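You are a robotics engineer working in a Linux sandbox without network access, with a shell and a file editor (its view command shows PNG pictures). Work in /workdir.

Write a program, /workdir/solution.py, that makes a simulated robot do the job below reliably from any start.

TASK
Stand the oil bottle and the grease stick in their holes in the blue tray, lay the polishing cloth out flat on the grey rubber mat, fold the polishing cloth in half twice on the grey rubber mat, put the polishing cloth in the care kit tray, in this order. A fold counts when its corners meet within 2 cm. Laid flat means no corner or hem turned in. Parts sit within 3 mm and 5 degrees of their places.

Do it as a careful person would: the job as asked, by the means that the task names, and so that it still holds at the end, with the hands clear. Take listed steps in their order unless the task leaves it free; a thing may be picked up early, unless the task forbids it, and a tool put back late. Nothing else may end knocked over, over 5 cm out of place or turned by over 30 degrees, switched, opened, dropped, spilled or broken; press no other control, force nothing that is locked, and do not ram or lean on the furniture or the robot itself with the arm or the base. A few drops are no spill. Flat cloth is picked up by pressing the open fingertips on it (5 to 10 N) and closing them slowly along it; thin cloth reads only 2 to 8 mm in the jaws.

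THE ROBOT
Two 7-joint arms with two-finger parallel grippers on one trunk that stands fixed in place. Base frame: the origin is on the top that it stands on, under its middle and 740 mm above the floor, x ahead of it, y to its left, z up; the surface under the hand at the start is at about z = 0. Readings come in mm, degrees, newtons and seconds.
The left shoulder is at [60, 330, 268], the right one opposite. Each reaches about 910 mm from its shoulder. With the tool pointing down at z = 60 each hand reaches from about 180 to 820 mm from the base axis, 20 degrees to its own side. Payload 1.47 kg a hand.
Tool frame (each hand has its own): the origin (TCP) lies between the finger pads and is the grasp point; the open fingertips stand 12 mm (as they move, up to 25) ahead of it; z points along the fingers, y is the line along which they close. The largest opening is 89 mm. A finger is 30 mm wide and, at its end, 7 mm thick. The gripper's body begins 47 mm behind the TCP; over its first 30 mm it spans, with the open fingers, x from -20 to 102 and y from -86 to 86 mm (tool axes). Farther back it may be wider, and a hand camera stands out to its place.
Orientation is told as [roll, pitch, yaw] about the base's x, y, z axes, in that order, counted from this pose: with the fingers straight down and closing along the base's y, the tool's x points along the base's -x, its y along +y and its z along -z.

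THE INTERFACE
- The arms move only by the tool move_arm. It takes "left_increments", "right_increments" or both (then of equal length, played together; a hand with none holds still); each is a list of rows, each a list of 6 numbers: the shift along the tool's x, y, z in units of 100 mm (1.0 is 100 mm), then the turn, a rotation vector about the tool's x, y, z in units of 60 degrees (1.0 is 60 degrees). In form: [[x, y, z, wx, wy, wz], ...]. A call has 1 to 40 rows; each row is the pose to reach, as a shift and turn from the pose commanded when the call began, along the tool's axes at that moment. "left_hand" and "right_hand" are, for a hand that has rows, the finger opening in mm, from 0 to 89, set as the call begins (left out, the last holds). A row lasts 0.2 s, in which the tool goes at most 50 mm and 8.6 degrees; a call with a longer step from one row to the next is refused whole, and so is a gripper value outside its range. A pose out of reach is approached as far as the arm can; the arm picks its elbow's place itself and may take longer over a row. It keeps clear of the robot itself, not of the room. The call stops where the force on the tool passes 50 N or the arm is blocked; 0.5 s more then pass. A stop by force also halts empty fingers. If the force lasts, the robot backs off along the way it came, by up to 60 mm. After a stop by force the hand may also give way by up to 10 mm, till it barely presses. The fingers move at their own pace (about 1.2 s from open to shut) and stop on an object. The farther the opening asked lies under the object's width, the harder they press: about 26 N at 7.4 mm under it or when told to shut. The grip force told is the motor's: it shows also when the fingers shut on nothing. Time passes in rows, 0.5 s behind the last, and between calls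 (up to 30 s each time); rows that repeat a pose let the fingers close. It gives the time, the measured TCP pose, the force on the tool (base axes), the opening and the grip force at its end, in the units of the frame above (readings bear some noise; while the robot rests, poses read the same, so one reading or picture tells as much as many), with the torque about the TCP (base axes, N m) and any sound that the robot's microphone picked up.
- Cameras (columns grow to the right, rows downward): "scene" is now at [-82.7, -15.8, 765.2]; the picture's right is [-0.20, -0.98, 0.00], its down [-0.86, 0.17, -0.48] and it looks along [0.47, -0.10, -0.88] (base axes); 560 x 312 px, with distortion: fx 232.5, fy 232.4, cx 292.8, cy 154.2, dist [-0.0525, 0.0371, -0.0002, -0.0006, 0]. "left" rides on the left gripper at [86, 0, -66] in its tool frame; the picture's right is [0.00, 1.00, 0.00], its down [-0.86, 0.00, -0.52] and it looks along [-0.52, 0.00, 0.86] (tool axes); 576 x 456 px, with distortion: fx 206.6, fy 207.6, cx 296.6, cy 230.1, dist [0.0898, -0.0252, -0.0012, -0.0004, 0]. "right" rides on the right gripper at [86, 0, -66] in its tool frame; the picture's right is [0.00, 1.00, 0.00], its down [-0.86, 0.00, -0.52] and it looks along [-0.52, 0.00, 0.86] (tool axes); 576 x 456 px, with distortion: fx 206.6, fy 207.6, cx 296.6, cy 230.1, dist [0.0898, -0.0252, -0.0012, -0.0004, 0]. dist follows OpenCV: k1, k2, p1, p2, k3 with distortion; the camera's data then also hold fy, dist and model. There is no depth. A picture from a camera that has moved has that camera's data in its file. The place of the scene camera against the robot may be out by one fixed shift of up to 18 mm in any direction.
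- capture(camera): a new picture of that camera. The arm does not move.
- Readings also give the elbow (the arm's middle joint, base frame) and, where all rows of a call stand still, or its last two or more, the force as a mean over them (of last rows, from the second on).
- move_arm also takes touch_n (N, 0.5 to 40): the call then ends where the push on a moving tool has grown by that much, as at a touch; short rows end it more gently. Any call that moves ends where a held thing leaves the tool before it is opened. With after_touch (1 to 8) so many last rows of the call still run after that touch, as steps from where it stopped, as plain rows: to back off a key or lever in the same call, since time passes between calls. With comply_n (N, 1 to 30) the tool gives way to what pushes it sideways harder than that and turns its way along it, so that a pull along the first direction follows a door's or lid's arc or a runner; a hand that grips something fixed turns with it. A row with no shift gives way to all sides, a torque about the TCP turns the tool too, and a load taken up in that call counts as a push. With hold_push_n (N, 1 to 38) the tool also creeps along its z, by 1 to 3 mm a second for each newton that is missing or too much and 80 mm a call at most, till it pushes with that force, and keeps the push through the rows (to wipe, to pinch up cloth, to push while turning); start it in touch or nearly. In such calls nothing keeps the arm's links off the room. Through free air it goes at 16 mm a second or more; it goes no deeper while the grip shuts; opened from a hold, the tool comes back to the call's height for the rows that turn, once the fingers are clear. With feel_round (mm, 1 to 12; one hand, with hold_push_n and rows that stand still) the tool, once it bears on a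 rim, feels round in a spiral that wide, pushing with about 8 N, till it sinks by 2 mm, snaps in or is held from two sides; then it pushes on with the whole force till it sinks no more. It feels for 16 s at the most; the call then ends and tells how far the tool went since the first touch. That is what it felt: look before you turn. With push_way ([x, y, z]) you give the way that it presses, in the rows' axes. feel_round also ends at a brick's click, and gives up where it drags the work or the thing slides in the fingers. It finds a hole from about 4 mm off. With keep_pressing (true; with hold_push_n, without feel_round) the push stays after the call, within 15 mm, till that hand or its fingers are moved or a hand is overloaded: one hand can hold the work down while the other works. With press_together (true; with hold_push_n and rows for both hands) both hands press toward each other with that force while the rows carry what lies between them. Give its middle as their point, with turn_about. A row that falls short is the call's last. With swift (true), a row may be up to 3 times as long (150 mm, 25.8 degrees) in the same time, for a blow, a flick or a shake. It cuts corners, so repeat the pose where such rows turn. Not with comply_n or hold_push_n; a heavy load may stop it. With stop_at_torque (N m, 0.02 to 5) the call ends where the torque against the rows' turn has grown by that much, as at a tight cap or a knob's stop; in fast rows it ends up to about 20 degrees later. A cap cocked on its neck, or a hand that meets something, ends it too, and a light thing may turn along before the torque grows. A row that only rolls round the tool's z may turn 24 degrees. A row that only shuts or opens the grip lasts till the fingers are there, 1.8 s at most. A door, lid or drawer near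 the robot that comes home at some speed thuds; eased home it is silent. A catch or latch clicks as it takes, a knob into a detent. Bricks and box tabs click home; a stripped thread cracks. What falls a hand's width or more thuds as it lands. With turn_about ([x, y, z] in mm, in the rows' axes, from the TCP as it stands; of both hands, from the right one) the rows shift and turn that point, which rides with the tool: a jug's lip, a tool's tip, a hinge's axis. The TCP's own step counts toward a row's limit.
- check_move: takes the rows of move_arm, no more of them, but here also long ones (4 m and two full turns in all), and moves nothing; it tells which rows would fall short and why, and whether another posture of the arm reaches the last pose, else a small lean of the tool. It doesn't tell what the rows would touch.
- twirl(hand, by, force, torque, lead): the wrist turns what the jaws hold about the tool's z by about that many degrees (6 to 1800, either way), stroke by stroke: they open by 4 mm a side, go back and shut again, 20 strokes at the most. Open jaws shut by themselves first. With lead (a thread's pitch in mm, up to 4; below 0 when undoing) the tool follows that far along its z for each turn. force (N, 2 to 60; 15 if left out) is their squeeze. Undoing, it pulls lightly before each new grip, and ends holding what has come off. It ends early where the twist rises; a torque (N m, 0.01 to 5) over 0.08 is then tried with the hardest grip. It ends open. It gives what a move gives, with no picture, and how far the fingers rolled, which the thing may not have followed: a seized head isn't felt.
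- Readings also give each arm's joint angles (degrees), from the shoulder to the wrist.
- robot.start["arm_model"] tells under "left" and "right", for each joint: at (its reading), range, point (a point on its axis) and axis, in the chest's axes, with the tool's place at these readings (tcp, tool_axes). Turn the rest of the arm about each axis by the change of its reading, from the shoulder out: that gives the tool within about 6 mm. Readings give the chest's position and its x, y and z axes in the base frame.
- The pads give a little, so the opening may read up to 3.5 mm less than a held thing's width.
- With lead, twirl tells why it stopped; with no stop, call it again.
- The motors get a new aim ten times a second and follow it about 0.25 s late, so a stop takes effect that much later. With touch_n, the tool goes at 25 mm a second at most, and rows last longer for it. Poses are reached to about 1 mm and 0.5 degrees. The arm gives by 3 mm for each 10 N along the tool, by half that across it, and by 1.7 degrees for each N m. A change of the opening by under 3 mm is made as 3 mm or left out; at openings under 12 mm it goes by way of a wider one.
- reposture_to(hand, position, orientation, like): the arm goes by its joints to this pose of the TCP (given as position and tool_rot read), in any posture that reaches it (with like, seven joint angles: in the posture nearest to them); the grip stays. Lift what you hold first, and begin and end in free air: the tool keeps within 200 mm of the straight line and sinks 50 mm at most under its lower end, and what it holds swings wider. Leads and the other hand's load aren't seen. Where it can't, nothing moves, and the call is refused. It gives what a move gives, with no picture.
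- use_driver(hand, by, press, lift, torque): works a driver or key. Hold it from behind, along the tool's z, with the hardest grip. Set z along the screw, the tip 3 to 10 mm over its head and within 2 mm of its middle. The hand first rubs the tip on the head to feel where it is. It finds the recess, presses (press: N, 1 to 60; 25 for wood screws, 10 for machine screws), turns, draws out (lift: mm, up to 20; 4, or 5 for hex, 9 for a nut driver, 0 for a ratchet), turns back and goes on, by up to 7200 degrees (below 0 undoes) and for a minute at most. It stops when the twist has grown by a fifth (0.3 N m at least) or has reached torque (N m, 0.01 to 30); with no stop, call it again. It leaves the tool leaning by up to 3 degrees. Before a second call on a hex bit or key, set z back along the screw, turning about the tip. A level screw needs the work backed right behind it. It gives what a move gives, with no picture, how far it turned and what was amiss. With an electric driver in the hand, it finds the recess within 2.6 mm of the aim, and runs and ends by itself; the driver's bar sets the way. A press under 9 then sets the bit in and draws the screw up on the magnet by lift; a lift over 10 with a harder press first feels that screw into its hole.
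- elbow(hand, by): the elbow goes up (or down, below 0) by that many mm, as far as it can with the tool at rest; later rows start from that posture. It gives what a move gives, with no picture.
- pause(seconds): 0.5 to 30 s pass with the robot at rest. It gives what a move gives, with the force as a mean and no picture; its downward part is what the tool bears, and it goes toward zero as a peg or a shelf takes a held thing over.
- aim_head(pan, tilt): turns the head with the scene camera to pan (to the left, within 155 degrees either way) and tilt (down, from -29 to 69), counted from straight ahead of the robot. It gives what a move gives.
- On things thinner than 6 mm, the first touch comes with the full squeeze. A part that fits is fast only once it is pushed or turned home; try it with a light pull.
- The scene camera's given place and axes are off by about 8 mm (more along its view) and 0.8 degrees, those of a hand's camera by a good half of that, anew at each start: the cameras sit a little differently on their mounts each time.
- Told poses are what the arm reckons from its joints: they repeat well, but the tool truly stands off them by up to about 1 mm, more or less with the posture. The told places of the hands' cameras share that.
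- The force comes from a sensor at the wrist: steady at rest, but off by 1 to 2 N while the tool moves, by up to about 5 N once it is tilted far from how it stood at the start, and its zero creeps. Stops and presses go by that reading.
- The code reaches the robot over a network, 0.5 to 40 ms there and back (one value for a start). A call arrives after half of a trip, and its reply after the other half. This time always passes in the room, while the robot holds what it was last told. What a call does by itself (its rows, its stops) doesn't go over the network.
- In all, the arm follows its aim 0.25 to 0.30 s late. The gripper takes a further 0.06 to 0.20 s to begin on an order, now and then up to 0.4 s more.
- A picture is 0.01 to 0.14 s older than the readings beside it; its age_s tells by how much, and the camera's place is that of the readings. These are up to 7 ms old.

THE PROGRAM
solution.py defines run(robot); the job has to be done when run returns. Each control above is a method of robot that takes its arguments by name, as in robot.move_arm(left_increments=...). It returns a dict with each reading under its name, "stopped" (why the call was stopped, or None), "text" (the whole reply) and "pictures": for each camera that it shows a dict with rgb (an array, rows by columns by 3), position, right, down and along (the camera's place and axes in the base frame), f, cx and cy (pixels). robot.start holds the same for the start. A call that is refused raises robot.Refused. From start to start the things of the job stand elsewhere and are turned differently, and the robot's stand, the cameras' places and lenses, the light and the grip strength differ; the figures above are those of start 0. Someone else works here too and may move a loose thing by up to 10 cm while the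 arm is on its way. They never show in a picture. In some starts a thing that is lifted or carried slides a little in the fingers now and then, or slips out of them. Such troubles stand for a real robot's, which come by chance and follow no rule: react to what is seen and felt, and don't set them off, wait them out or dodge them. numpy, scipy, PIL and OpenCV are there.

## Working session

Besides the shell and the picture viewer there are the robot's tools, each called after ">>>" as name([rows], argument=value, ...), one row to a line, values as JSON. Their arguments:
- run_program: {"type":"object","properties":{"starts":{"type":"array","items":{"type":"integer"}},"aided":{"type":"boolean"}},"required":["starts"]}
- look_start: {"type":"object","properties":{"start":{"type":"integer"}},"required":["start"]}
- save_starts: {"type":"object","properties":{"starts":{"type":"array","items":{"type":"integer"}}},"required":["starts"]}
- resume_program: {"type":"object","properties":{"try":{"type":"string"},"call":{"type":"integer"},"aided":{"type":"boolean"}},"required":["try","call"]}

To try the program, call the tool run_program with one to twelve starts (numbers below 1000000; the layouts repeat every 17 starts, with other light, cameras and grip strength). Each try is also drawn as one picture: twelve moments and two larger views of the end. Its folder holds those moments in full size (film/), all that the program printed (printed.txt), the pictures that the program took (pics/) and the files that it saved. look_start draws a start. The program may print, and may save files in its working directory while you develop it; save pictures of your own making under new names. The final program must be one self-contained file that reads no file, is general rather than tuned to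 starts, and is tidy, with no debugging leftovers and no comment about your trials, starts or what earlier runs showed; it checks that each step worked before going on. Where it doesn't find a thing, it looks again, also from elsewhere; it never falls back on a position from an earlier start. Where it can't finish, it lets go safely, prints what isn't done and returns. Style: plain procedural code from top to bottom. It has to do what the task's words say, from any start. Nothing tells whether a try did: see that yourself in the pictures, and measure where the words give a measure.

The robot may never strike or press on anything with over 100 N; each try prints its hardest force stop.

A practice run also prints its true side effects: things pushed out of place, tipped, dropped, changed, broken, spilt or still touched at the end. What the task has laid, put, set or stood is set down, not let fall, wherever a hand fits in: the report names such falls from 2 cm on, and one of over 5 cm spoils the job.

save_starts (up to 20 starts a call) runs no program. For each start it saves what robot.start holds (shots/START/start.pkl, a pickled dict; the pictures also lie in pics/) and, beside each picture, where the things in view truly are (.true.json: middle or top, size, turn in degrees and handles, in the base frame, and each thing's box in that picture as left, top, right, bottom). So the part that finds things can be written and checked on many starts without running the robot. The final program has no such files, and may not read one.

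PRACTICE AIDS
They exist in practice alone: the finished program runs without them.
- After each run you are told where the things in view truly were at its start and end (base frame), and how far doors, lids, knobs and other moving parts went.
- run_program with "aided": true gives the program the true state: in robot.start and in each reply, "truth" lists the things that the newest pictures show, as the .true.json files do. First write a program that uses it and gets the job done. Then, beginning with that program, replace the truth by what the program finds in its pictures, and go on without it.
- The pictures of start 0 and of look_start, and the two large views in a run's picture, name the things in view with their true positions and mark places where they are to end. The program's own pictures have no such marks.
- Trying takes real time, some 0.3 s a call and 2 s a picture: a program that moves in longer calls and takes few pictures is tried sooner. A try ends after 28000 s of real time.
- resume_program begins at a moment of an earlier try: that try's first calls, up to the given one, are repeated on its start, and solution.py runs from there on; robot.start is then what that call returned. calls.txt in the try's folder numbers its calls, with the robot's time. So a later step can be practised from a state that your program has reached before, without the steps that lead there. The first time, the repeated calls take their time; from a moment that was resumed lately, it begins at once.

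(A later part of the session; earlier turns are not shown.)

```bash
cd /workdir; cat src/p0_head.py src/p1_sight.py
```

```text
"""Stow the oil bottle and the grease stick, then flatten, fold and stow the polishing cloth.

Lengths are in mm and angles in degrees, in the robot's base frame. A step that
finds it has not worked raises RuntimeError; its caller lets go, looks again and
starts over from what it sees.
"""
import itertools

import cv2
import numpy as np
from scipy.ndimage import gaussian_filter1d, map_coordinates, maximum_filter1d
from scipy.optimize import least_squares, minimize
from scipy.spatial.transform import Rotation

HANDS = ("left", "right")
OTHER = {"left": "right", "right": "left"}
SIDE = {"left": 1, "right": -1}
UP = np.array([0.0, 0.0, 1.0])
TOOL_DOWN = np.diag([-1.0, 1.0, -1.0])
TIP = 25.0                      # shut fingertips ahead of the TCP
CLEAR = 150.0                   # TCP height that clears everything on the table
HOVER = 82.0                    # how far above its grasp a hand clears a part
LOW, OVER_TRAY = 14.0, 46.0     # a carried part's foot above the table, and above the tray
APART = 225.0                   # hands this far apart cannot meet, however they are turned
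EASY_POSTURE = (-25, -10, 0, 115, 0, 75)
GRIPPER = np.array([(x, y, z) for x in (-15, 15) for half, z in ((35, 22), (45, -10), (70, -47)) for y in (-half, half)]
                   + [(x, y, -47) for x in (45, 75, 102) for y in (-30, 0, 30)])

MAT_SIZE, MAT_Z = (410.0, 370.0), 3.0
TRAY_SIZE, TRAY_Z, TRAY_FLOOR = (234.0, 294.0), 30.0, 4.0
STRIP_Z, HOLE_FLOOR, STRIP_OFFSET, HOLE_OFFSET, BAY_OFFSET = 27.0, 6.0, 115.0, 68.5, 30.0
BAY, CLOTH = 224.0, 330.0

LAYER = 1.3
PUSH = 9                        # N, of the fingertips on cloth

# Stances of the fingers at an edge of the cloth: how far inside it the inner one stands, and their gap.
# On the folded cloth it first draws the top layer back, as the bottom layer will lag when it is dragged.
PINCH = [(42, gap) for gap in (54, 38, 25, 14, 0)]
PINCH_FOLDED = [(36, 54), (44, 54), (44, 38), (44, 25), (44, 14), (44, 0)]
SMOOTH = [(64, gap) for gap in (40, 52, 64, 74)]
SMOOTH_LONG = [(72, gap) for gap in (20, 33, 46, 59, 72, 84)]
WIPE = [(depth, 20) for depth in (72, 67, 62)]
RIDGE_GAPS = (46, 35, 24, 12, 0)

# Ways of the fingertips, as distance toward the cloth's body and height above the mat.
# They end a little above it, where a pinched edge has room to spring open.
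DRAG = [(430, 440), (380, 330), (30, 50), (0, 30)]
TRAIL = [(310, 310), (280, 270), (20, 42), (0, 26)]
LAYS = [[(lead, 322), (lead - 8, 304), (lead / 2 + 80, 284), (20, 50), (0, 24)] for lead in (370, 342, 310)]
FOLD_LAYS = [[(lead, 170), (lead - 15, 150), (0.72 * lead, 130), (0.47 * lead, 94), (45, 43), (0, 24)] for lead in (320, 290, 260, 230)]
INTO_BAY = [(215, 56), (150, 56), (70, 46), (20, 32), (0, 22)]

# By the layers that a fold takes: the half turns that the hands may have, and the rolls with which they may lay it down.
FLIPS = {1: (0, 180), 2: (0,)}
ROLLS = {1: (0,), 2: (28, 20, 12)}

# Outlines are rings (height from, radius from, height to, radius to, colour). The
# first of the colours is the one to search for, and lies about the key height.
PARTS = {
    "oil bottle": {
        "width": 32, "height": 94, "hole": 17.4, "colours": ("red", "yellow", "white"), "key height": 75,
        "outline": [(0, 15.8, 26.5, 15.8, "white"), (26.5, 15.8, 52, 15.8, "yellow"), (52, 15.8, 57, 15, "white"),
                    (57, 15, 65.5, 9, "white"), (65.5, 8.5, 76.7, 8.5, "red"), (76.7, 3.4, 94, 1.6, "red")]},
    "grease stick": {
        "width": 22, "height": 64, "hole": 12.2, "colours": ("sky", "black"), "key height": 24,
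        "outline": [(1.5, 10, 52.4, 10.3, "sky"), (52.4, 10.6, 64, 10.6, "black")]},
}

G = {}                          # the robot, its last reading and what has been found


# ---------------------------------------------------------------- geometry

def way(angle):
    return np.array([np.cos(np.radians(angle)), np.sin(np.radians(angle))])


def bearing(v):
    return np.degrees(np.arctan2(v[1], v[0]))


def wrap(angle):
    return (angle + 180) % 360 - 180


def length(v):
    return np.linalg.norm(v, axis=-1)


def unit(v):
    return v / np.maximum(length(v), 1e-9)[..., None]


def at(xy, z):
    xy = np.asarray(xy, float)[..., :2]
    return np.concatenate([xy, np.broadcast_to(z, xy.shape[:-1])[..., None]], -1)


def local(points, middle, angle):
    """Points of the table in the axes of something that lies at middle, turned by angle."""
    return (np.asarray(points)[..., :2] - middle) @ np.c_[way(angle), way(angle + 90)]


def beyond_mat(points):
    """How far points lie outside the mat; below zero inside it."""
    return (np.abs(local(points, *G["mat"])) - np.divide(MAT_SIZE, 2)).max(-1)


def beyond_tray(points):
    return (np.abs(local(points, *G["tray"])) - np.divide(TRAY_SIZE[::-1], 2)).max(-1)


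def turn(vector):
    return Rotation.from_rotvec(np.radians(vector)).as_matrix()


def leaning(direction, angle):
    """The turn that swings downward fingers toward a level direction."""
    return turn(angle * np.array([direction[1], -direction[0], 0.0]))


def tool(yaw):
    return turn(yaw * UP) @ TOOL_DOWN


# ---------------------------------------------------------------- reach

def azimuth(hand, p):
    return bearing(p[:2] - G["shoulder"][hand][:2])


def wrist_turn(hand, p, yaw):
    """Where the last joint stands in its travel, 0 to 360; it cannot pass those ends."""
    return SIDE[hand] * (yaw - azimuth(hand, p)) % 360


def overreach(hand, p, R, margin=0):
    """By how much the wrist would be too far from the shoulder or too near to it."""
    out = p - G["shoulder"][hand]
    wrist = out - 247 * R[:, 2] - 76 * unit(out - (out @ R[:, 2]) * R[:, 2])
    return max(length(wrist) - 635 + margin, 168 + margin - wrist[:2] @ unit(out[:2]), 0)


def lean_needed(hand, tip):
    """The least lean, outward or (below zero) inward, with which the fingertips reach tip."""
    out = tip - G["shoulder"][hand]
    angles = np.array(sorted(np.arange(-46, 47, 2.0), key=abs))
    s, c = np.sin(np.radians(angles)), np.cos(np.radians(angles))
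    radius = length(out[:2]) - (247 + TIP) * s - 76 * c
    height = out[2] + (247 + TIP) * c - 76 * s
    miss = np.maximum(np.maximum(np.hypot(radius, height) - 622, 172 - radius), 0)
    return angles[np.argmin(miss)], miss.min()


def tip_pose(hand, tip, yaw):
    """The pose with the fingertips at tip, upright where the arm allows."""
    R = leaning(way(azimuth(hand, tip)), lean_needed(hand, tip)[0]) @ tool(yaw)
    return tip - TIP * R[:, 2], R


def nearness(hand, tip):
    """By how much the fingertips are too near the robot's own body or the stowed parts."""
    cost = max(150 - length(tip[:2] - G["shoulder"][hand][:2]), 0) * (tip[2] < 200)
    cost += max(260 - length(tip[:2] - G["shoulder"][OTHER[hand]][:2]), 0)
    cost += max(170 - length(tip[:2]), 0)
    return cost + sum(max(120 - length(tip[:2] - place), 0) for place in G["stowed"].values()) * (tip[2] < 110) / 2


def strain(hand, tip):
    """How awkward a place is for a hand: its lean, and its nearness to what it must not touch."""
    lean, miss = lean_needed(hand, tip)
    return abs(lean) + 3 * miss + nearness(hand, tip)


def yaw_cost(hand, tips, yaws):
    """How badly a run of poses suits the last joint, or swings the camera into something."""
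    angles = np.unwrap([wrist_turn(hand, p, yaw) for p, yaw in zip(tips, yaws)], period=360)
    cost = 10 * max(14 - angles.min(), angles.max() - 346, 0) + np.abs(angles - 170).max() / 40
    for tip, yaw in zip(tips, yaws):
        camera = tip[:2] - 95 * way(yaw)
        cost += max(110 - length(camera), 0)
        cost += sum(max(130 - length(camera - G["shoulder"][h][:2]), 0) for h in HANDS)
        cost += sum(max(85 - length(camera - place), 0) for place in G["stowed"].values()) * (tip[2] < 70)
        if OTHER[hand] in G["holding"]:
            cost += max(170 - length(camera - pose_of(OTHER[hand])[0][:2]), 0)
    return cost


def best_yaw(hand, tips, yaws):
    """The fingers look alike after half a turn: give the first yaw in its better version."""
    return yaws[0] + min((0, 180), key=lambda k: yaw_cost(hand, tips, np.add(yaws, k)))


# ---------------------------------------------------------------- motion

def reading(hand, name):
    return G["reading"][hand + "_" + name]


def pose_of(hand):
    R = Rotation.from_euler("xyz", reading(hand, "tool_rot"), degrees=True).as_matrix()
    return np.array(reading(hand, "position"), float), R @ TOOL_DOWN


def shifted(hand, by):
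    p, R = pose_of(hand)
    return p + by, R


def yaw_and_lean(hand, p, R):
    axis = np.cross(-UP, R[:, 2])
    lean = unit(axis) * np.degrees(np.arctan2(length(axis), -R[2, 2]))
    turned = wrist_turn(hand, p, bearing(-(turn(lean).T @ R)[:, 0]))
    if np.allclose(p, pose_of(hand)[0]) and np.allclose(R, pose_of(hand)[1]):
        joint = reading(hand, "joint angles")[6] + 180
        turned = joint + wrap(turned - joint)
    return azimuth(hand, p) + SIDE[hand] * turned, lean


def between(hand, start, end, count, arc):
    """Poses from start to end, straight or in an arc about the shoulder, within the last joint's travel."""
    (p0, _), (p1, _) = start, end
    (yaw0, lean0), (yaw1, lean1) = yaw_and_lean(hand, *start), yaw_and_lean(hand, *end)
    centre = G["shoulder"][hand][:2]
    poses = []
    for t in np.arange(1, count + 1) / count:
        p = p0 + t * (p1 - p0)
        if arc:
            radius = (1 - t) * length(p0[:2] - centre) + t * length(p1[:2] - centre)
            p = at(centre + radius * way((1 - t) * azimuth(hand, p0) + t * azimuth(hand, p1)), p[2])
        poses.append((p, turn(lean0 + t * (lean1 - lean0)) @ tool(yaw0 + t * (yaw1 - yaw0))))
    return poses


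def increment(start, end):
    (p0, R0), (p1, R1) = start, end
    return np.r_[R0.T @ (p1 - p0) / 100, np.degrees(Rotation.from_matrix(R0.T @ R1).as_rotvec()) / 60]


def rows_needed(hand, start, end, step, arc):
    poses = [start] + between(hand, start, end, 12, arc)
    steps = np.array([increment(a, b) for a, b in zip(poses, poses[1:])])
    return max(1, int(np.ceil(12 * max(100 * length(steps[:, :3]).max() / step, 60 * length(steps[:, 3:]).max() / 8))))


def play(paths, grip=None, starts=None, **options):
    """Run one call's worth of poses for each hand, counted from its start or else from where it is."""
    for hand, poses in paths.items():
        options[hand + "_increments"] = [increment(starts[hand] if starts else pose_of(hand), pose).tolist() for pose in poses]
        if grip is not None:
            options[hand + "_hand"] = float(grip)
    try:
        G["reading"] = G["robot"].move_arm(**options)
    except G["robot"].Refused as refusal:
        raise RuntimeError("a move was refused: %s" % refusal)
    return G["reading"]["stopped"]


def move(goals, step=45, grip=None, rest=0, arc=False, exact=True, **options):
    """Take the hands, in step, through their lists of poses. True if a touch ended the move."""
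    goals = {hand: list(poses) for hand, poses in goals.items()}
    for _ in range(12):
        paths, stage = {hand: [] for hand in goals}, []
        starts = {hand: pose_of(hand) for hand in goals}
        for k, ends in enumerate(zip(*goals.values())):
            ends = dict(zip(goals, ends))
            count = max(rows_needed(hand, starts[hand], ends[hand], step, arc) for hand in goals)
            for hand in goals:
                paths[hand] += between(hand, starts[hand], ends[hand], count, arc)
            starts = ends
            stage += [k] * count
        paths = {hand: (poses + poses[-1:] * rest)[:40] for hand, poses in paths.items()}
        stopped = play(paths, grip, **options)
        grip, done = None, 40
        if stopped and "left the tool" in stopped:
            # Cloth that settles in the jaws is told in the same words as a loss.
            check_hold()
            done = int(stopped.split("row ")[1].split()[0]) - 1
        elif stopped and "touch_n" in options:
            return True
        elif stopped:
            raise RuntimeError("the arm was stopped: " + stopped)
        elif exact:
            for hand, poses in paths.items():
                miss = increment(pose_of(hand), poses[-1])
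                if 100 * length(miss[:3]) > 12 or 60 * length(miss[3:]) > 6:
                    raise RuntimeError("the %s hand fell short of its aim" % hand)
        if done >= len(stage):
            check_hold()
            return False
        goals = {hand: poses[stage[done]:] for hand, poses in goals.items()}
    raise RuntimeError("a move kept being stopped")


def in_reach(goals):
    """Whether the hands can go through their lists of poses, in step, from where they are."""
    rows = {}
    for hand, poses in goals.items():
        legs = [between(hand, *leg, 3, k == 0) for k, leg in enumerate(itertools.pairwise([pose_of(hand), *poses]))]
        rows[hand + "_increments"] = [increment(pose_of(hand), pose).tolist() for leg in legs for pose in leg]
    try:
        return "short" not in G["robot"].check_move(**rows)["text"]
    except G["robot"].Refused:
        return False


def check_hold():
    for hand, least in G["holding"].items():
        if reading(hand, "finger_gap") < least:
            raise RuntimeError("the %s hand lost its hold" % hand)


def stay(hands, rows=1, grip=None, **options):
    return play({hand: [pose_of(hand)] * rows for hand in hands}, grip, **options)


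def release(hands, gap):
    for hand in hands:
        G["holding"].pop(hand, None)
    stay(hands, 3, gap)


def parked(hand):
    """Off to the hand's own side, with its wrist turned much as it is."""
    angle = SIDE[hand] * 25
    turned = np.clip(reading(hand, "joint angles")[6] + 180, 60, 300)
    return at(G["shoulder"][hand][:2] + 380 * way(angle), 300), tool(angle + SIDE[hand] * turned)


def untwist(hand):
    """Park an arm anew whose shoulder has wound up toward the end of its travel."""
    joints = reading(hand, "joint angles")
    if abs(joints[0]) > 125 or abs(joints[2]) > 100:
        p, R = pose_of(hand)
        move({hand: [(at(p, max(p[2], 230)), R)]}, exact=False)
        p, R = parked(hand)
        try:
            G["reading"] = G["robot"].reposture_to(hand=hand, position=p.tolist(), orientation=[0, 0, float(bearing(-R[:, 0]))],
                                                   like=[*EASY_POSTURE, joints[6]])
        except G["robot"].Refused as refusal:
            print("The %s arm stays as it is: %s" % (hand, refusal))


def travel(goals, **options):
    """Take empty hands to their poses over everything on the table; an idle hand makes room."""
    empty = [hand for hand in HANDS if hand not in G["holding"]]
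    for hand in empty:
        if hand not in goals or length(goals[hand][0] - pose_of(hand)[0]) > 100:
            untwist(hand)
    travel_together({hand: parked(hand) for hand in empty if hand not in goals and length(pose_of(hand)[0] - parked(hand)[0]) > 30},
                    grip=89, exact=False)
    travel_together(goals, **options)
< truncated lines 354-596 >
...] += first["told_axes"].T @ at(middle - first_middle, 0)
        pictures.append(first)
    fit_mat(pictures, middle, angle)


# ---------------------------------------------------------------- the tray

def fit_hole(picture, near, radius, reach):
    """The best round rim of this radius near a place, dark inside: its contrast and its middle."""
    spokes = way(np.arange(0, 360, 7.5)).T
    for half, cell in ((reach, 1.5), (1.5, 0.25)):
        middles = grid(near, half, cell).reshape(-1, 1, 2)
        inner, outer = (colour(picture, "light", at(middles + r * spokes, STRIP_Z)) for r in (radius - 1.2, radius + 2))
        contrast = np.sqrt(np.clip((outer - inner) / (outer + 5), 0, 0.6)).mean(1)
        contrast *= colour(picture, "black", at(middles + (radius + 3) * spokes, STRIP_Z)).mean(1) > 0.6
        near = middles[contrast.argmax(), 0]
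    return contrast.max(), near


def fit_tray(picture, near):
    """The tray's middle and the direction from its hole strip to its bay, or None."""
    bands = [("blue", -5, 0), ("green", 4, 14)]
    _, middle, angle = best_rectangle(picture, near, 330, TRAY_Z, TRAY_SIZE, bands, 4, range(0, 180, 3))
    score, middle, angle = best_rectangle(picture, middle, 210, TRAY_Z, TRAY_SIZE, bands, 1.5, angle + np.arange(-3, 3.1))
    strip = grid((0, 0), 20, 5).reshape(-1, 2) * (1, 5)
    ends = [at(middle - (STRIP_OFFSET + strip[:, :1]) * way(a) + strip[:, 1:] * way(a + 90), STRIP_Z)
            for a in (angle + 90, angle - 90)]
    dark = [colour(picture, "black", end).mean() for end in ends]
    return (middle, angle + (90, -90)[np.argmax(dark)]) if score > 0.5 and max(dark) > 0.25 else None


def tell_holes(picture, middle, angle):
    """Which end of the strip has which part's hole, told by their sizes, or None."""
    def contrasts(ends):
        return [fit_hole(picture, middle - STRIP_OFFSET * way(angle) + end * HOLE_OFFSET * way(angle + 90),
                         part["hole"], 9)[0] for end, part in zip(ends, PARTS.values())]
    ends = max(((1, -1), (-1, 1)), key=lambda ends: sum(contrasts(ends)))
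    return dict(zip(PARTS, ends)) if min(contrasts(ends)) > 0.3 else None


def find_tray():
    bands = [("blue", -400, -5), ("green", 8, 25)]
    for picture in search_pictures(["left"], G["tray"] and G["tray"][0]):
        score, near, _ = best_rectangle(picture, G["shoulder"]["left"][:2] + (250, 0), 620, TRAY_Z / 2, TRAY_SIZE,
                                        bands, 6, range(0, 180, 6))
        if score > 0.45:
            if picture["camera"] == "scene" or length(picture["place"][:2] - near) > 200:
                picture = look_down("left", near, 280)
            tray = fit_tray(picture, near)
            G["hole end"] = G["hole end"] or tray and tell_holes(picture, *tray)
            if tray and G["hole end"]:
                G["tray"], G["tray picture"] = tray, picture
                G["stowed"] = {name: hole_of(name) for name in G["stowed"]}
                return
    raise RuntimeError("the tray was not found")


def hole_of(name):
    middle, angle = G["tray"]
    return middle - STRIP_OFFSET * way(angle) + G["hole end"][name] * HOLE_OFFSET * way(angle + 90)


# ---------------------------------------------------------------- finding the bottle and the stick

def ground_height(points):
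    height = np.where(beyond_mat(points) < 0, MAT_Z, 0.0)
    if G["tray"]:
        on_strip = local(points, *G["tray"])[..., 0] < -STRIP_OFFSET + 30
        height = np.where(beyond_tray(points) < 0, np.where(on_strip, STRIP_Z, TRAY_FLOOR), height)
    return height


def part_match(picture, part, foot, axis, lowest=0):
    """Draw the part over the picture: how well its colours agree, and how much table shows round it."""
    across = unit(np.cross(axis, (0.1, 0.2, 1.0)))
    spokes = way(np.arange(0, 360, 15)).T @ [across, np.cross(axis, across)]
    level = (picture["place"] - foot) @ axis
    rings = sorted((ring for ring in part["outline"] if ring[2] > lowest), key=lambda ring: -abs(ring[0] + ring[2] - 2 * level))
    hulls = project(picture, np.array([np.r_[foot + max(z0, lowest) * axis + r0 * spokes, foot + z1 * axis + r1 * spokes]
                                       for z0, r0, z1, r1, _ in rings])).transpose(1, 2, 0)
    low, high = np.floor(hulls.min((0, 1))).astype(int), np.ceil(hulls.max((0, 1))).astype(int)
    margin = 3 + (high - low).min() // 4
    if (low < -margin).any() or (high >= np.add(picture["rgb"].shape[:2], margin)).any() or (high - low).max() > 330:
        return 0, 0
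    low, high = np.maximum(low - margin, 0), np.minimum(high + margin, picture["rgb"].shape[:2])
    box = np.s_[low[0]:high[0], low[1]:high[1]]
    drawing = np.zeros((*(3 * (high - low)), 3), np.uint8)
    for hull, ring in zip(hulls, rings):
        corners = np.int32(((hull - low)[:, ::-1] * 3 + 1) * 16)
        cv2.fillConvexPoly(drawing, cv2.convexHull(corners), [255 * (c == ring[4]) for c in part["colours"]], shift=4)
    drawing = cv2.GaussianBlur(cv2.resize(drawing, tuple((high - low)[::-1]), interpolation=cv2.INTER_AREA) / 255, (0, 0), 0.7)
    whole = drawing.sum(-1)
    around = (1 - whole) / (1 - whole).sum()
    agreement = []
    for k, name in enumerate(part["colours"]):
        drawn, shown = drawing[..., k], layer(picture, name)[box]
        if name in ("white", "black"):
            # These two count outside the drawing only where the ground has little of them.
            shown = shown * np.maximum(np.minimum(2 * whole, 1), 1 - 4 * (shown * around).sum())
        slack = 0.02 * whole.sum() + 4
        agreement.append((2 * (drawn * shown).sum() + slack) / ((drawn ** 2).sum() + (shown ** 2).sum() + slack))
    table = np.max([layer(picture, name)[box] for name in ("green", "grey", "blue")], 0)
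    return np.prod(agreement) ** (1 / len(agreement)), (table * around).sum()


def part_pose(part, x):
    """A foot and an axis: of a part standing at x, y, or lying there toward a third number's bearing."""
    if len(x) == 2:
        return at(x, ground_height(x)), UP
    axis = at(way(x[2]), 0)
    return at(x[:2], ground_height(x[:2]) + part["width"] / 2) - part["key height"] * axis, axis


def climb(quality, x):
    """The best quality near a first guess, and where it is."""
    simplex = np.vstack([x, x + np.diag([3, 3, 8][:len(x)])])
    result = minimize(lambda x: -quality(x), x, method="Nelder-Mead",
                      options=dict(initial_simplex=simplex, xatol=0.1, fatol=0.01))
    return -result.fun, result.x


def fit_upright(picture, name, foot, lowest=0):
    """An upright part whose foot is at a known height: its quality of match and its place."""
    return climb(lambda x: part_match(picture, PARTS[name], at(x, foot[2]), UP, lowest)[0], foot[:2])


def sightings(picture, name, near=(400, 50), reach=700):
    """What may be the part, standing or lying, best first: each its quality of match, foot and axis."""
    part = PARTS[name]
    spots = grid(near, reach, 3)
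    reachable = (spots[..., 0] > 30) & (np.minimum(*(length(spots - G["shoulder"][hand][:2]) for hand in HANDS)) < 820)
    found = []
    for lying in (False, True):
        height = part["width"] / 2 if lying else part["key height"]
        mask = reachable & (colour(picture, part["colours"][0], at(spots, ground_height(spots) + height)) > 0.5)
        _, _, stats, middles = cv2.connectedComponentsWithStats(np.uint8(mask))
        for middle in middles[(stats[:, 4] > 8) & (stats[:, 4] < 700)]:
            spot = spots[0, 0] + 3 * middle[::-1]
            tries = [np.r_[spot, angle] for angle in range(0, 360, 20)] if lying else [spot]
            x = max(tries, key=lambda x: part_match(picture, part, *part_pose(part, x))[0])
            agreement, table = part_match(picture, part, *part_pose(part, x))
            if agreement > 0.3 and table > 0.3:
                quality, x = climb(lambda x: part_match(picture, part, *part_pose(part, x))[0] - 0.03 * lying, x)
                # The tray's blue floor dulls the match.
                found.append((quality + 0.08 * (ground_height(x[:2]) == TRAY_FLOOR), *part_pose(part, x)))
    return sorted(found, key=lambda sighting: -sighting[0]) + [(0, None, None)]


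def nearer_hand(place):
    return min(HANDS, key=lambda hand: strain(hand, at(place, 100)) + length(place[:2] - G["shoulder"][hand][:2]) / 10)


def find_part(name):
    """A part's foot and axis. What is not seen plainly gets a closer look."""
    looked_at = []
    for picture in search_pictures(("right", "left")):
        for quality, foot, axis in sightings(picture, name)[:3]:
            if 0.45 < quality < 0.88 and all(length(foot - place) > 60 for place in looked_at):
                looked_at.append(foot)
                hand = nearer_hand(foot)
                aside = foot[:2] + 100 * way(azimuth(hand, foot) - SIDE[hand] * 30)
                quality, foot, axis = sightings(look_down(hand, aside, 190, 150), name, foot[:2], 130)[0]
            if quality >= 0.86:
                return foot, axis
    raise RuntimeError("the %s was not found" % name)


# ---------------------------------------------------------------- the cloth's outline

def cloth_outline(picture, near, half, z=MAT_Z + 1, cell=1.0):
    """The edge of the largest yellow patch, anticlockwise, with a point to each mm."""
    ground = grid(near, half, cell)
    yellow = cv2.GaussianBlur(colour(picture, "yellow", at(ground, z)), (0, 0), 0.8) > 0.5
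    contours = cv2.findContours(np.uint8(yellow), cv2.RETR_EXTERNAL, cv2.CHAIN_APPROX_NONE)[0]
    contour = max(contours, key=cv2.contourArea, default=None)
    if contour is None or cv2.contourArea(contour) * cell ** 2 < 4000:
        return None
    points = ground[0, 0] + cell * contour[:, 0, ::-1]
    points = gaussian_filter1d(points[::1 if area(points) > 0 else -1], 1.5, axis=0, mode="wrap")
    run = np.r_[0, np.cumsum(length(np.roll(points, -1, 0) - points))]
    return np.stack([np.interp(np.arange(0, run[-1]), run, np.r_[x, x[0]]) for x in points.T], 1)


def area(outline):
    x, y = outline.T
    return (x @ np.roll(y, -1) - y @ np.roll(x, -1)) / 2


def box_of(outline):
    """The corners, anticlockwise, of the smallest rectangle round an outline."""
    box = cv2.boxPoints(cv2.minAreaRect(np.float32(outline))).astype(float)
    return box[::1 if area(box) > 0 else -1]


def inward_of(outline, reach=12):
    along = unit(np.roll(outline, -reach, 0) - np.roll(outline, reach, 0))
    return along[:, ::-1] * (-1, 1)


def bends(outline):
    """How sharply the outline turns at each point; above zero at a tip."""
    before, after = outline - np.roll(outline, 30, 0), np.roll(outline, -30, 0) - outline
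    return gaussian_filter1d(wrap(bearing(after.T) - bearing(before.T)), 2, mode="wrap")


def tips_of(picture, outline):
    """The outline's tips that are in plain view, in order. A tip's fault is how unlike a flat corner it looks."""
    outside = at(outline - 7 * inward_of(outline, 4), MAT_Z)
    free = sum(colour(picture, name, outside) for name in ("green", "grey"))
    bend = bends(outline)
    tips = []
    for k in np.flatnonzero((bend > 35) & (bend == maximum_filter1d(bend, 41, mode="wrap"))):
        runs = [(k + sign * np.arange(10, 60)) % len(outline) for sign in (1, -1)]
        if min(free[run].mean() for run in runs) > 0.5:
            (_, along_a), (_, along_b) = lines = [line_through(outline[run]) for run in runs]
            blunt = length(meeting(*lines) - outline[k])
            tips.append({"index": k, "place": meeting(*lines) if blunt < 15 else outline[k], "inward": unit(along_a + along_b),
                         "fault": blunt + 2 * max(waviness(outline[run]) for run in runs) + 20 * abs(along_a @ along_b)})
    return tips


def line_through(points):
    along = np.linalg.svd(points - points.mean(0), full_matrices=False)[2][0]
    return points.mean(0), along * np.sign(along @ (points[-1] - points[0]))


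def meeting(first, second):
    (a, along_a), (b, along_b) = first, second
    return a + np.linalg.lstsq(np.c_[along_a, -along_b], b - a, rcond=None)[0][0] * along_a


def waviness(points):
    middle, along = line_through(points)
    return np.abs(local(points, middle, bearing(along))[:, 1]).max()


def sides_of(corners):
    return length(np.roll(corners, -1, 0) - corners)


def corners_of(outline):
    """Where the four straight sides of an outline meet, whatever its own corners do; None if it has no such sides."""
    box = box_of(outline)
    if area(outline) < 0.85 * area(box):
        return None
    runs = []
    for a, b in zip(box, np.roll(box, -1, 0)):
        along, depth = local(outline, a, bearing(b - a)).T
        runs.append(outline[(np.abs(along / length(b - a) - 0.5) < 0.36) & (depth < 50)])
    if min(map(len, runs)) < 50 or max(map(waviness, runs)) > 9:
        return None
    return np.array([meeting(line_through(runs[k - 1]), line_through(runs[k])) for k in range(4)])


def corner_seen(picture, corner, inward):
    """Where the hems at a corner would meet, and by how much the cloth differs from a flat corner there."""
    outline, axes = cloth_outline(picture, corner, 140), bearing(inward) - 45
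    points = local(np.empty((0, 2)) if outline is None else outline, corner, axes)
    hems = [points[(np.abs(points[:, 1 - k] - 58) < 16) & (np.abs(points[:, k]) < 22), k] for k in (0, 1)]
    if min(map(len, hems)) < 20:
        raise RuntimeError("the cloth is no longer where it was")
    offset = np.array([np.median(hem) for hem in hems])
    near = points[length(points - offset) < 70] - offset
    fault = max(length(near[near.sum(1).argmin()]), np.abs(near[near.max(1) < 42].min(1)).max(initial=0))
    return corner + offset @ [way(axes), way(axes + 90)], fault


def tip_near(picture, guess, inward, reach):
    """The cloth's tip nearest to a guess that points much the same way, or None."""
    outline = cloth_outline(picture, guess, reach + 110)
    tips = [] if outline is None else tips_of(picture, outline)
    places = [tip["place"] for tip in tips if length(tip["place"] - guess) < reach and tip["inward"] @ inward > 0.4]
    return min(places, key=lambda place: length(place - guess), default=None)


def look_at_cloth(hand, near, height=320):
    picture = look_down(hand, near, height)
    return picture, cloth_outline(picture, near, 420)


def find_cloth():
    """A picture from above the cloth's middle, and its outline there."""
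    rough = (cloth_outline(picture, (380, 50), 650, 10, 3) for picture in search_pictures(HANDS))
    for near in itertools.chain([G["cloth"]], (None if o is None else box_of(o).mean(0) for o in rough)):
        for _ in range(0 if near is None else 3):
            picture, outline = look_at_cloth(nearer_hand(near), near)
            if outline is None:
                break
            G["cloth"] = box_of(outline).mean(0)
            if length(G["cloth"] - near) < 40:
                return picture, outline
            near = G["cloth"]
    raise RuntimeError("the cloth was not found")
```

```bash
cd /workdir; sed -n 352,389p src/p0_head.py; sed -n 1,215p src/p1_sight.py
```

```text
                    grip=89, exact=False)
    travel_together(goals, **options)


def travel_together(goals, **options):
    routes = {}
    for hand, (p1, R1) in goals.items():
        p0, R0 = pose_of(hand)
        floor = CLEAR if length(increment((p0, R0), (at(p1, p0[2]), R1))) > 0.7 else 0
        if p0[2] < max(floor, 80) - 10:
            move({hand: [(at(p0, max(floor, 80)), R0)]})
        routes[hand] = [(at(p1, max(p1[2], floor)), R1), (p1, R1)]
    if routes:
        move(routes, arc=True, **options)


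def let_go():
    """Set down whatever is still in the fingers, open them and draw the hands up."""
    holding = [hand for hand in G["holding"] if reading(hand, "finger_gap") >= G["holding"][hand]]
    G["holding"].clear()

    def to_height(hands, z, **options):
        if hands:
            move({hand: [(at(pose_of(hand)[0], z), pose_of(hand)[1])] for hand in hands}, exact=False, **options)

    def open_and_leave(hand):
        if pose_of(hand)[0][2] < CLEAR:
            stay([hand], 3, max(50, reading(hand, "finger_gap")))
            to_height([hand], CLEAR)

    steps = [lambda: to_height([hand for hand in holding if pose_of(hand)[0][2] > 130], 130),
             lambda: to_height([hand for hand in holding if pose_of(hand)[0][2] > 60], 45, step=5, touch_n=4),
             *(lambda hand=hand: open_and_leave(hand) for hand in HANDS)]
    for step in steps:
        try:
            step()
        except RuntimeError as trouble:
            print("While letting go:", trouble)
# ---------------------------------------------------------------- pictures

def camera_frame(picture, mount):
    axes = picture["told_axes"]
    return picture["told_place"] + axes @ mount[:3], axes @ turn(mount[3:])


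def prepared(shot, camera):
    """A picture with its camera's mount and colour cast corrected."""
    picture = dict(shot, camera=camera, told_place=np.array(shot["position"], float),
                   told_axes=np.c_[shot["right"], shot["down"], shot["along"]])
    picture["place"], picture["axes"] = camera_frame(picture, G["mount"][camera])
    picture["rgb"] = shot["rgb"].astype(np.float32) * G["gain"][camera].astype(np.float32)
    k1, k2, _, _, k3 = shot["dist"]
    r2 = np.arange(1, 6, 0.05)
    picture["widest"] = r2[np.argmax(np.r_[1 + 3 * k1 * r2 + 5 * k2 * r2 ** 2 + 7 * k3 * r2 ** 3, 0][1:] < 0.2)]
    return picture


def capture(camera):
    return prepared(G["robot"].capture(camera=camera)["pictures"][camera], camera)


def project(picture, points):
    x, y, z = np.moveaxis((points - picture["place"]) @ picture["axes"], -1, 0)
    x, y = x / np.maximum(z, 1e-3), y / np.maximum(z, 1e-3)
    k1, k2, p1, p2, k3 = picture["dist"]
    seen = x * x + y * y < picture["widest"]
    r2 = np.minimum(x * x + y * y, picture["widest"])
    radial = 1 + r2 * (k1 + r2 * (k2 + r2 * k3))
    column = picture["f"] * (x * radial + 2 * p1 * x * y + p2 * (r2 + 2 * x * x)) + picture["cx"]
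    row = picture["fy"] * (y * radial + p1 * (r2 + 2 * y * y) + 2 * p2 * x * y) + picture["cy"]
    return np.where(seen, [row, column], -1e4)


def ramp(value, low, high):
    return np.clip((value - low) / (high - low), 0, 1)


def layer(picture, name):
    """How much each pixel has of a colour, 0 to 1, or its plain brightness."""
    if name not in picture:
        r, g, b = np.moveaxis(cv2.GaussianBlur(picture["rgb"], (0, 0), 0.6), -1, 0)
        total = r + g + b + 30
        plain = ramp((np.maximum(np.maximum(r, g), b) - np.minimum(np.minimum(r, g), b)) / total, 0.11, 0.07)
        picture.update(
            seen=np.ones_like(r), light=(r + g + b) / 3, redness=r,
            green=ramp((g - r) / total, 0.07, 0.12) * ramp((b - g) / total, 0.06, 0.03),
            grey=plain * ramp(g, 65, 85) * ramp(g, 215, 185),
            white=plain * ramp(g, 80, 120),
            black=ramp(g - r, 22, 12) * ramp(b - r, 25, 15) * ramp(np.maximum(r, g), 115, 85),
            red=ramp((r - g) / total, 0.12, 0.34),
            yellow=ramp((g - b) / total, 0.06, 0.19) * ramp((r - g) / total, 0.24, 0.17) * ramp(r - g, -12, 2),
            blue=ramp((b - r) / total, 0.25, 0.33) * ramp((g - r) / total, 0.10, 0.15) * ramp(b - g, 5, 20),
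            sky=ramp((b - g) / total, 0.02, 0.06) * ramp(b, 55, 90)
            * ramp((b - r) / total, 0.06, 0.10) * ramp((b - r) / total, 0.33, 0.26))
    return picture[name]


def colour(picture, name, points):
    return map_coordinates(layer(picture, name), project(picture, points), order=1)


def grid(middle, half, cell):
    steps = np.arange(-half, half + cell / 2, cell)
    return np.stack(np.meshgrid(middle[0] + steps, middle[1] + steps, indexing="ij"), -1)


def look_down(hand, target, height, turned=None):
    """Take a picture with the hand's camera from above a place."""
    if turned is None:
        now = yaw_and_lean(hand, *pose_of(hand))[0]
        turned = np.clip(wrist_turn(hand, target, now), 30, 330)
        turned = min(turned + np.arange(-180, 181, 30), key=lambda t: abs(t - turned) / 30 + 99 * (not 30 <= t <= 330)
                     + view_cost(hand, target, height, azimuth(hand, target) + SIDE[hand] * t))
    yaw = azimuth(hand, target) + SIDE[hand] * turned
    travel({hand: tip_pose(hand, view_tip(target, height, yaw), yaw)}, grip=89, exact=False)
    return capture(hand)


def view_tip(target, height, yaw):
    return at(target[:2] + (70 - 0.4 * height) * way(yaw), height)


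def view_cost(hand, target, height, yaw):
    tip = view_tip(target, height, yaw)
    hindrance = sum(max(260 - length(tip[:2] - 50 * way(yaw) - pose_of(h)[0][:2]), 0) for h in G["holding"])
    return strain(hand, tip) / 3 + yaw_cost(hand, [tip], [yaw]) + hindrance / 5


def survey():
    travel({})
    G["survey"] = capture("scene")
    return G["survey"]


def search_pictures(hands, first=None):
    """Pictures for a search: where the thing was last, from the head, then from all over the table."""
    if first is not None:
        yield look_down(min(hands, key=lambda hand: strain(hand, at(first, 280))), first, 280)
    yield survey()
    for angle, hand in itertools.product((-10, -45, 30), hands):
        yield look_down(hand, G["shoulder"][hand][:2] + 400 * way(SIDE[hand] * angle), 300)
    yield look_down("left", G["shoulder"]["left"][:2] + 620 * way(-5), 280)


def best_rectangle(picture, middle, half, z, size, bands, cell, angles):
    """The rectangle that best shows each colour in its band, which is counted outward from the edge."""
    ground = grid(middle, half, cell)
    maps = [colour(picture, name, at(ground, z)).astype(np.float32) for name, _, _ in bands]
    stamp = grid((0, 0), cell * np.ceil((length(size) / 2 + 30) / cell), cell)
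    best = (-1, None, None)
    for angle in angles:
        outside = (np.abs(local(stamp, (0, 0), angle)) - np.divide(size, 2)).max(-1)
        score = 0
        for image, (_, inner, outer) in zip(maps, bands):
            band = ramp(outside, inner - cell / 2, inner + cell / 2) * ramp(outside, outer + cell / 2, outer - cell / 2)
            score += cv2.filter2D(image, -1, np.float32(band / band.sum()), borderType=cv2.BORDER_CONSTANT)
        if score.max() / len(bands) > best[0]:
            best = (score.max() / len(bands), ground.reshape(-1, 2)[score.argmax()], float(angle))
    return best


# ---------------------------------------------------------------- the mat, and the cameras' mounts

def rough_mat(picture, middle, half):
    bands = [("grey", -400, -6), ("grey", -22, -6), ("green", 4, 16)]
    return best_rectangle(picture, middle, half, MAT_Z, MAT_SIZE, bands, 5, range(0, 180, 2))


def mat_edges(picture, middle, angle):
    """Sight lines, in camera axes, to points on the mat's edges, and the side each belongs to."""
    across = np.arange(-18, 18.1, 0.25)
    points, sides = [], []
    for side in range(4):
        out, along = way(angle + 90 * side), way(angle + 90 * side + 90)
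        for s in np.linspace(-0.46, 0.46, 40) * MAT_SIZE[1 - side % 2]:
            line = at(middle + s * along + np.outer(MAT_SIZE[side % 2] / 2 + across, out), MAT_Z)
            pixels = project(picture, line).T
            pixel = np.clip(36 / max(length(pixels[-1] - pixels[0]), 1e-3) / 0.25, 2, 14)
            slope = gaussian_filter1d(colour(picture, "redness", line), 0.7 * pixel, order=1)
            k = int(np.argmin(slope))
            inside, outside = k - int(3 * pixel), k + int(3 * pixel)
            if inside < 0 or outside >= len(line) or colour(picture, "seen", line).min() < 1:
                continue
            if colour(picture, "grey", line[[inside]]) > 0.8 and colour(picture, "green", line[[outside]]) > 0.8:
                points.append(line[k])
                sides.append(side)
    return unit((np.reshape(points, (-1, 3)) - picture["place"]) @ picture["axes"]), np.array(sides, int)


def fit_mat(pictures, middle, angle):
    """Fit the mat's place and the cameras' mounts together to the edges in several pictures."""
    cameras = sorted({picture["camera"] for picture in pictures})

    def mount(x, camera):
        return x[3 + 6 * cameras.index(camera):][:6]

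    def misses(x):
        out = [mount(x, camera) / np.repeat([25, 1.5] if camera == "scene" else [6, 0.7], 3) for camera in cameras]
        for picture, (rays, sides) in zip(pictures, edges):
            place, axes = camera_frame(picture, mount(x, picture["camera"]))
            rays = rays @ axes.T
            distance = (MAT_Z - place[2]) / rays[:, 2]
            hit = place[:2] + distance[:, None] * rays[:, :2]
            off = ((hit - x[:2]) * way(x[2] + 90 * sides).T).sum(1) - np.take(MAT_SIZE, sides % 2) / 2
            out.append(off * -rays[:, 2] * picture["f"] / distance / 0.5)
        return np.concatenate(out)

    x = np.r_[middle, angle, np.concatenate([G["mount"][camera] for camera in cameras])]
    for _ in range(3):
        for picture in pictures:
            picture["place"], picture["axes"] = camera_frame(picture, mount(x, picture["camera"]))
        edges = [mat_edges(picture, x[:2], x[2]) for picture in pictures]
        x = least_squares(misses, x, loss="soft_l1").x
    if sum(len(sides) for _, sides in edges) < 50 * len(cameras) or np.median(np.abs(misses(x))) > 1:
        raise RuntimeError("the mat's edges were not seen well")
    G["mount"].update({camera: mount(x, camera) for camera in cameras})
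    G["mat"] = (x[:2], x[2])


def balance(picture, middle):
    """Take the mat's grey as the camera's measure of colour."""
    spots = at(grid(middle, 150, 15).reshape(-1, 2), MAT_Z)
    pixels = project(picture, spots[colour(picture, "grey", spots) > 0.8]).round().astype(int)
    if pixels.shape[1] > 20:
        G["gain"][picture["camera"]] *= np.array([130, 135, 140]) / np.median(picture["rgb"][tuple(pixels)], 0)


def find_mat():
    for first in search_pictures(HANDS):
        score, first_middle, angle = rough_mat(first, (400, 100), 650)
        if score > 0.62:
            break
    else:
        raise RuntimeError("the mat was not found")
    pictures, middle = [], first_middle
    for hand in ("right", "left"):
        pictures.append(look_down(hand, middle, 310, 130))
        _, middle, angle = rough_mat(pictures[-1], middle, 330)
        balance(pictures[-1], middle)
        corners = [middle + a * 150 * way(angle) + b * 130 * way(angle + 90) for a in (-1, 1) for b in (-1, 1)]
        corners.sort(key=lambda corner: abs(length(corner - G["shoulder"][hand][:2]) - 460))
        pictures += [look_down(hand, corners[0], 210, 40), look_down(hand, corners[1], 130, 220)]
    if first["camera"] == "scene":
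        balance(first, first_middle)
        G["mount"]["scene"][:3] += first["told_axes"].T @ at(middle - first_middle, 0)
        pictures.append(first)
    fit_mat(pictures, middle, angle)


# ---------------------------------------------------------------- the tray

def fit_hole(picture, near, radius, reach):
    """The best round rim of this radius near a place, dark inside: its contrast and its middle."""
```

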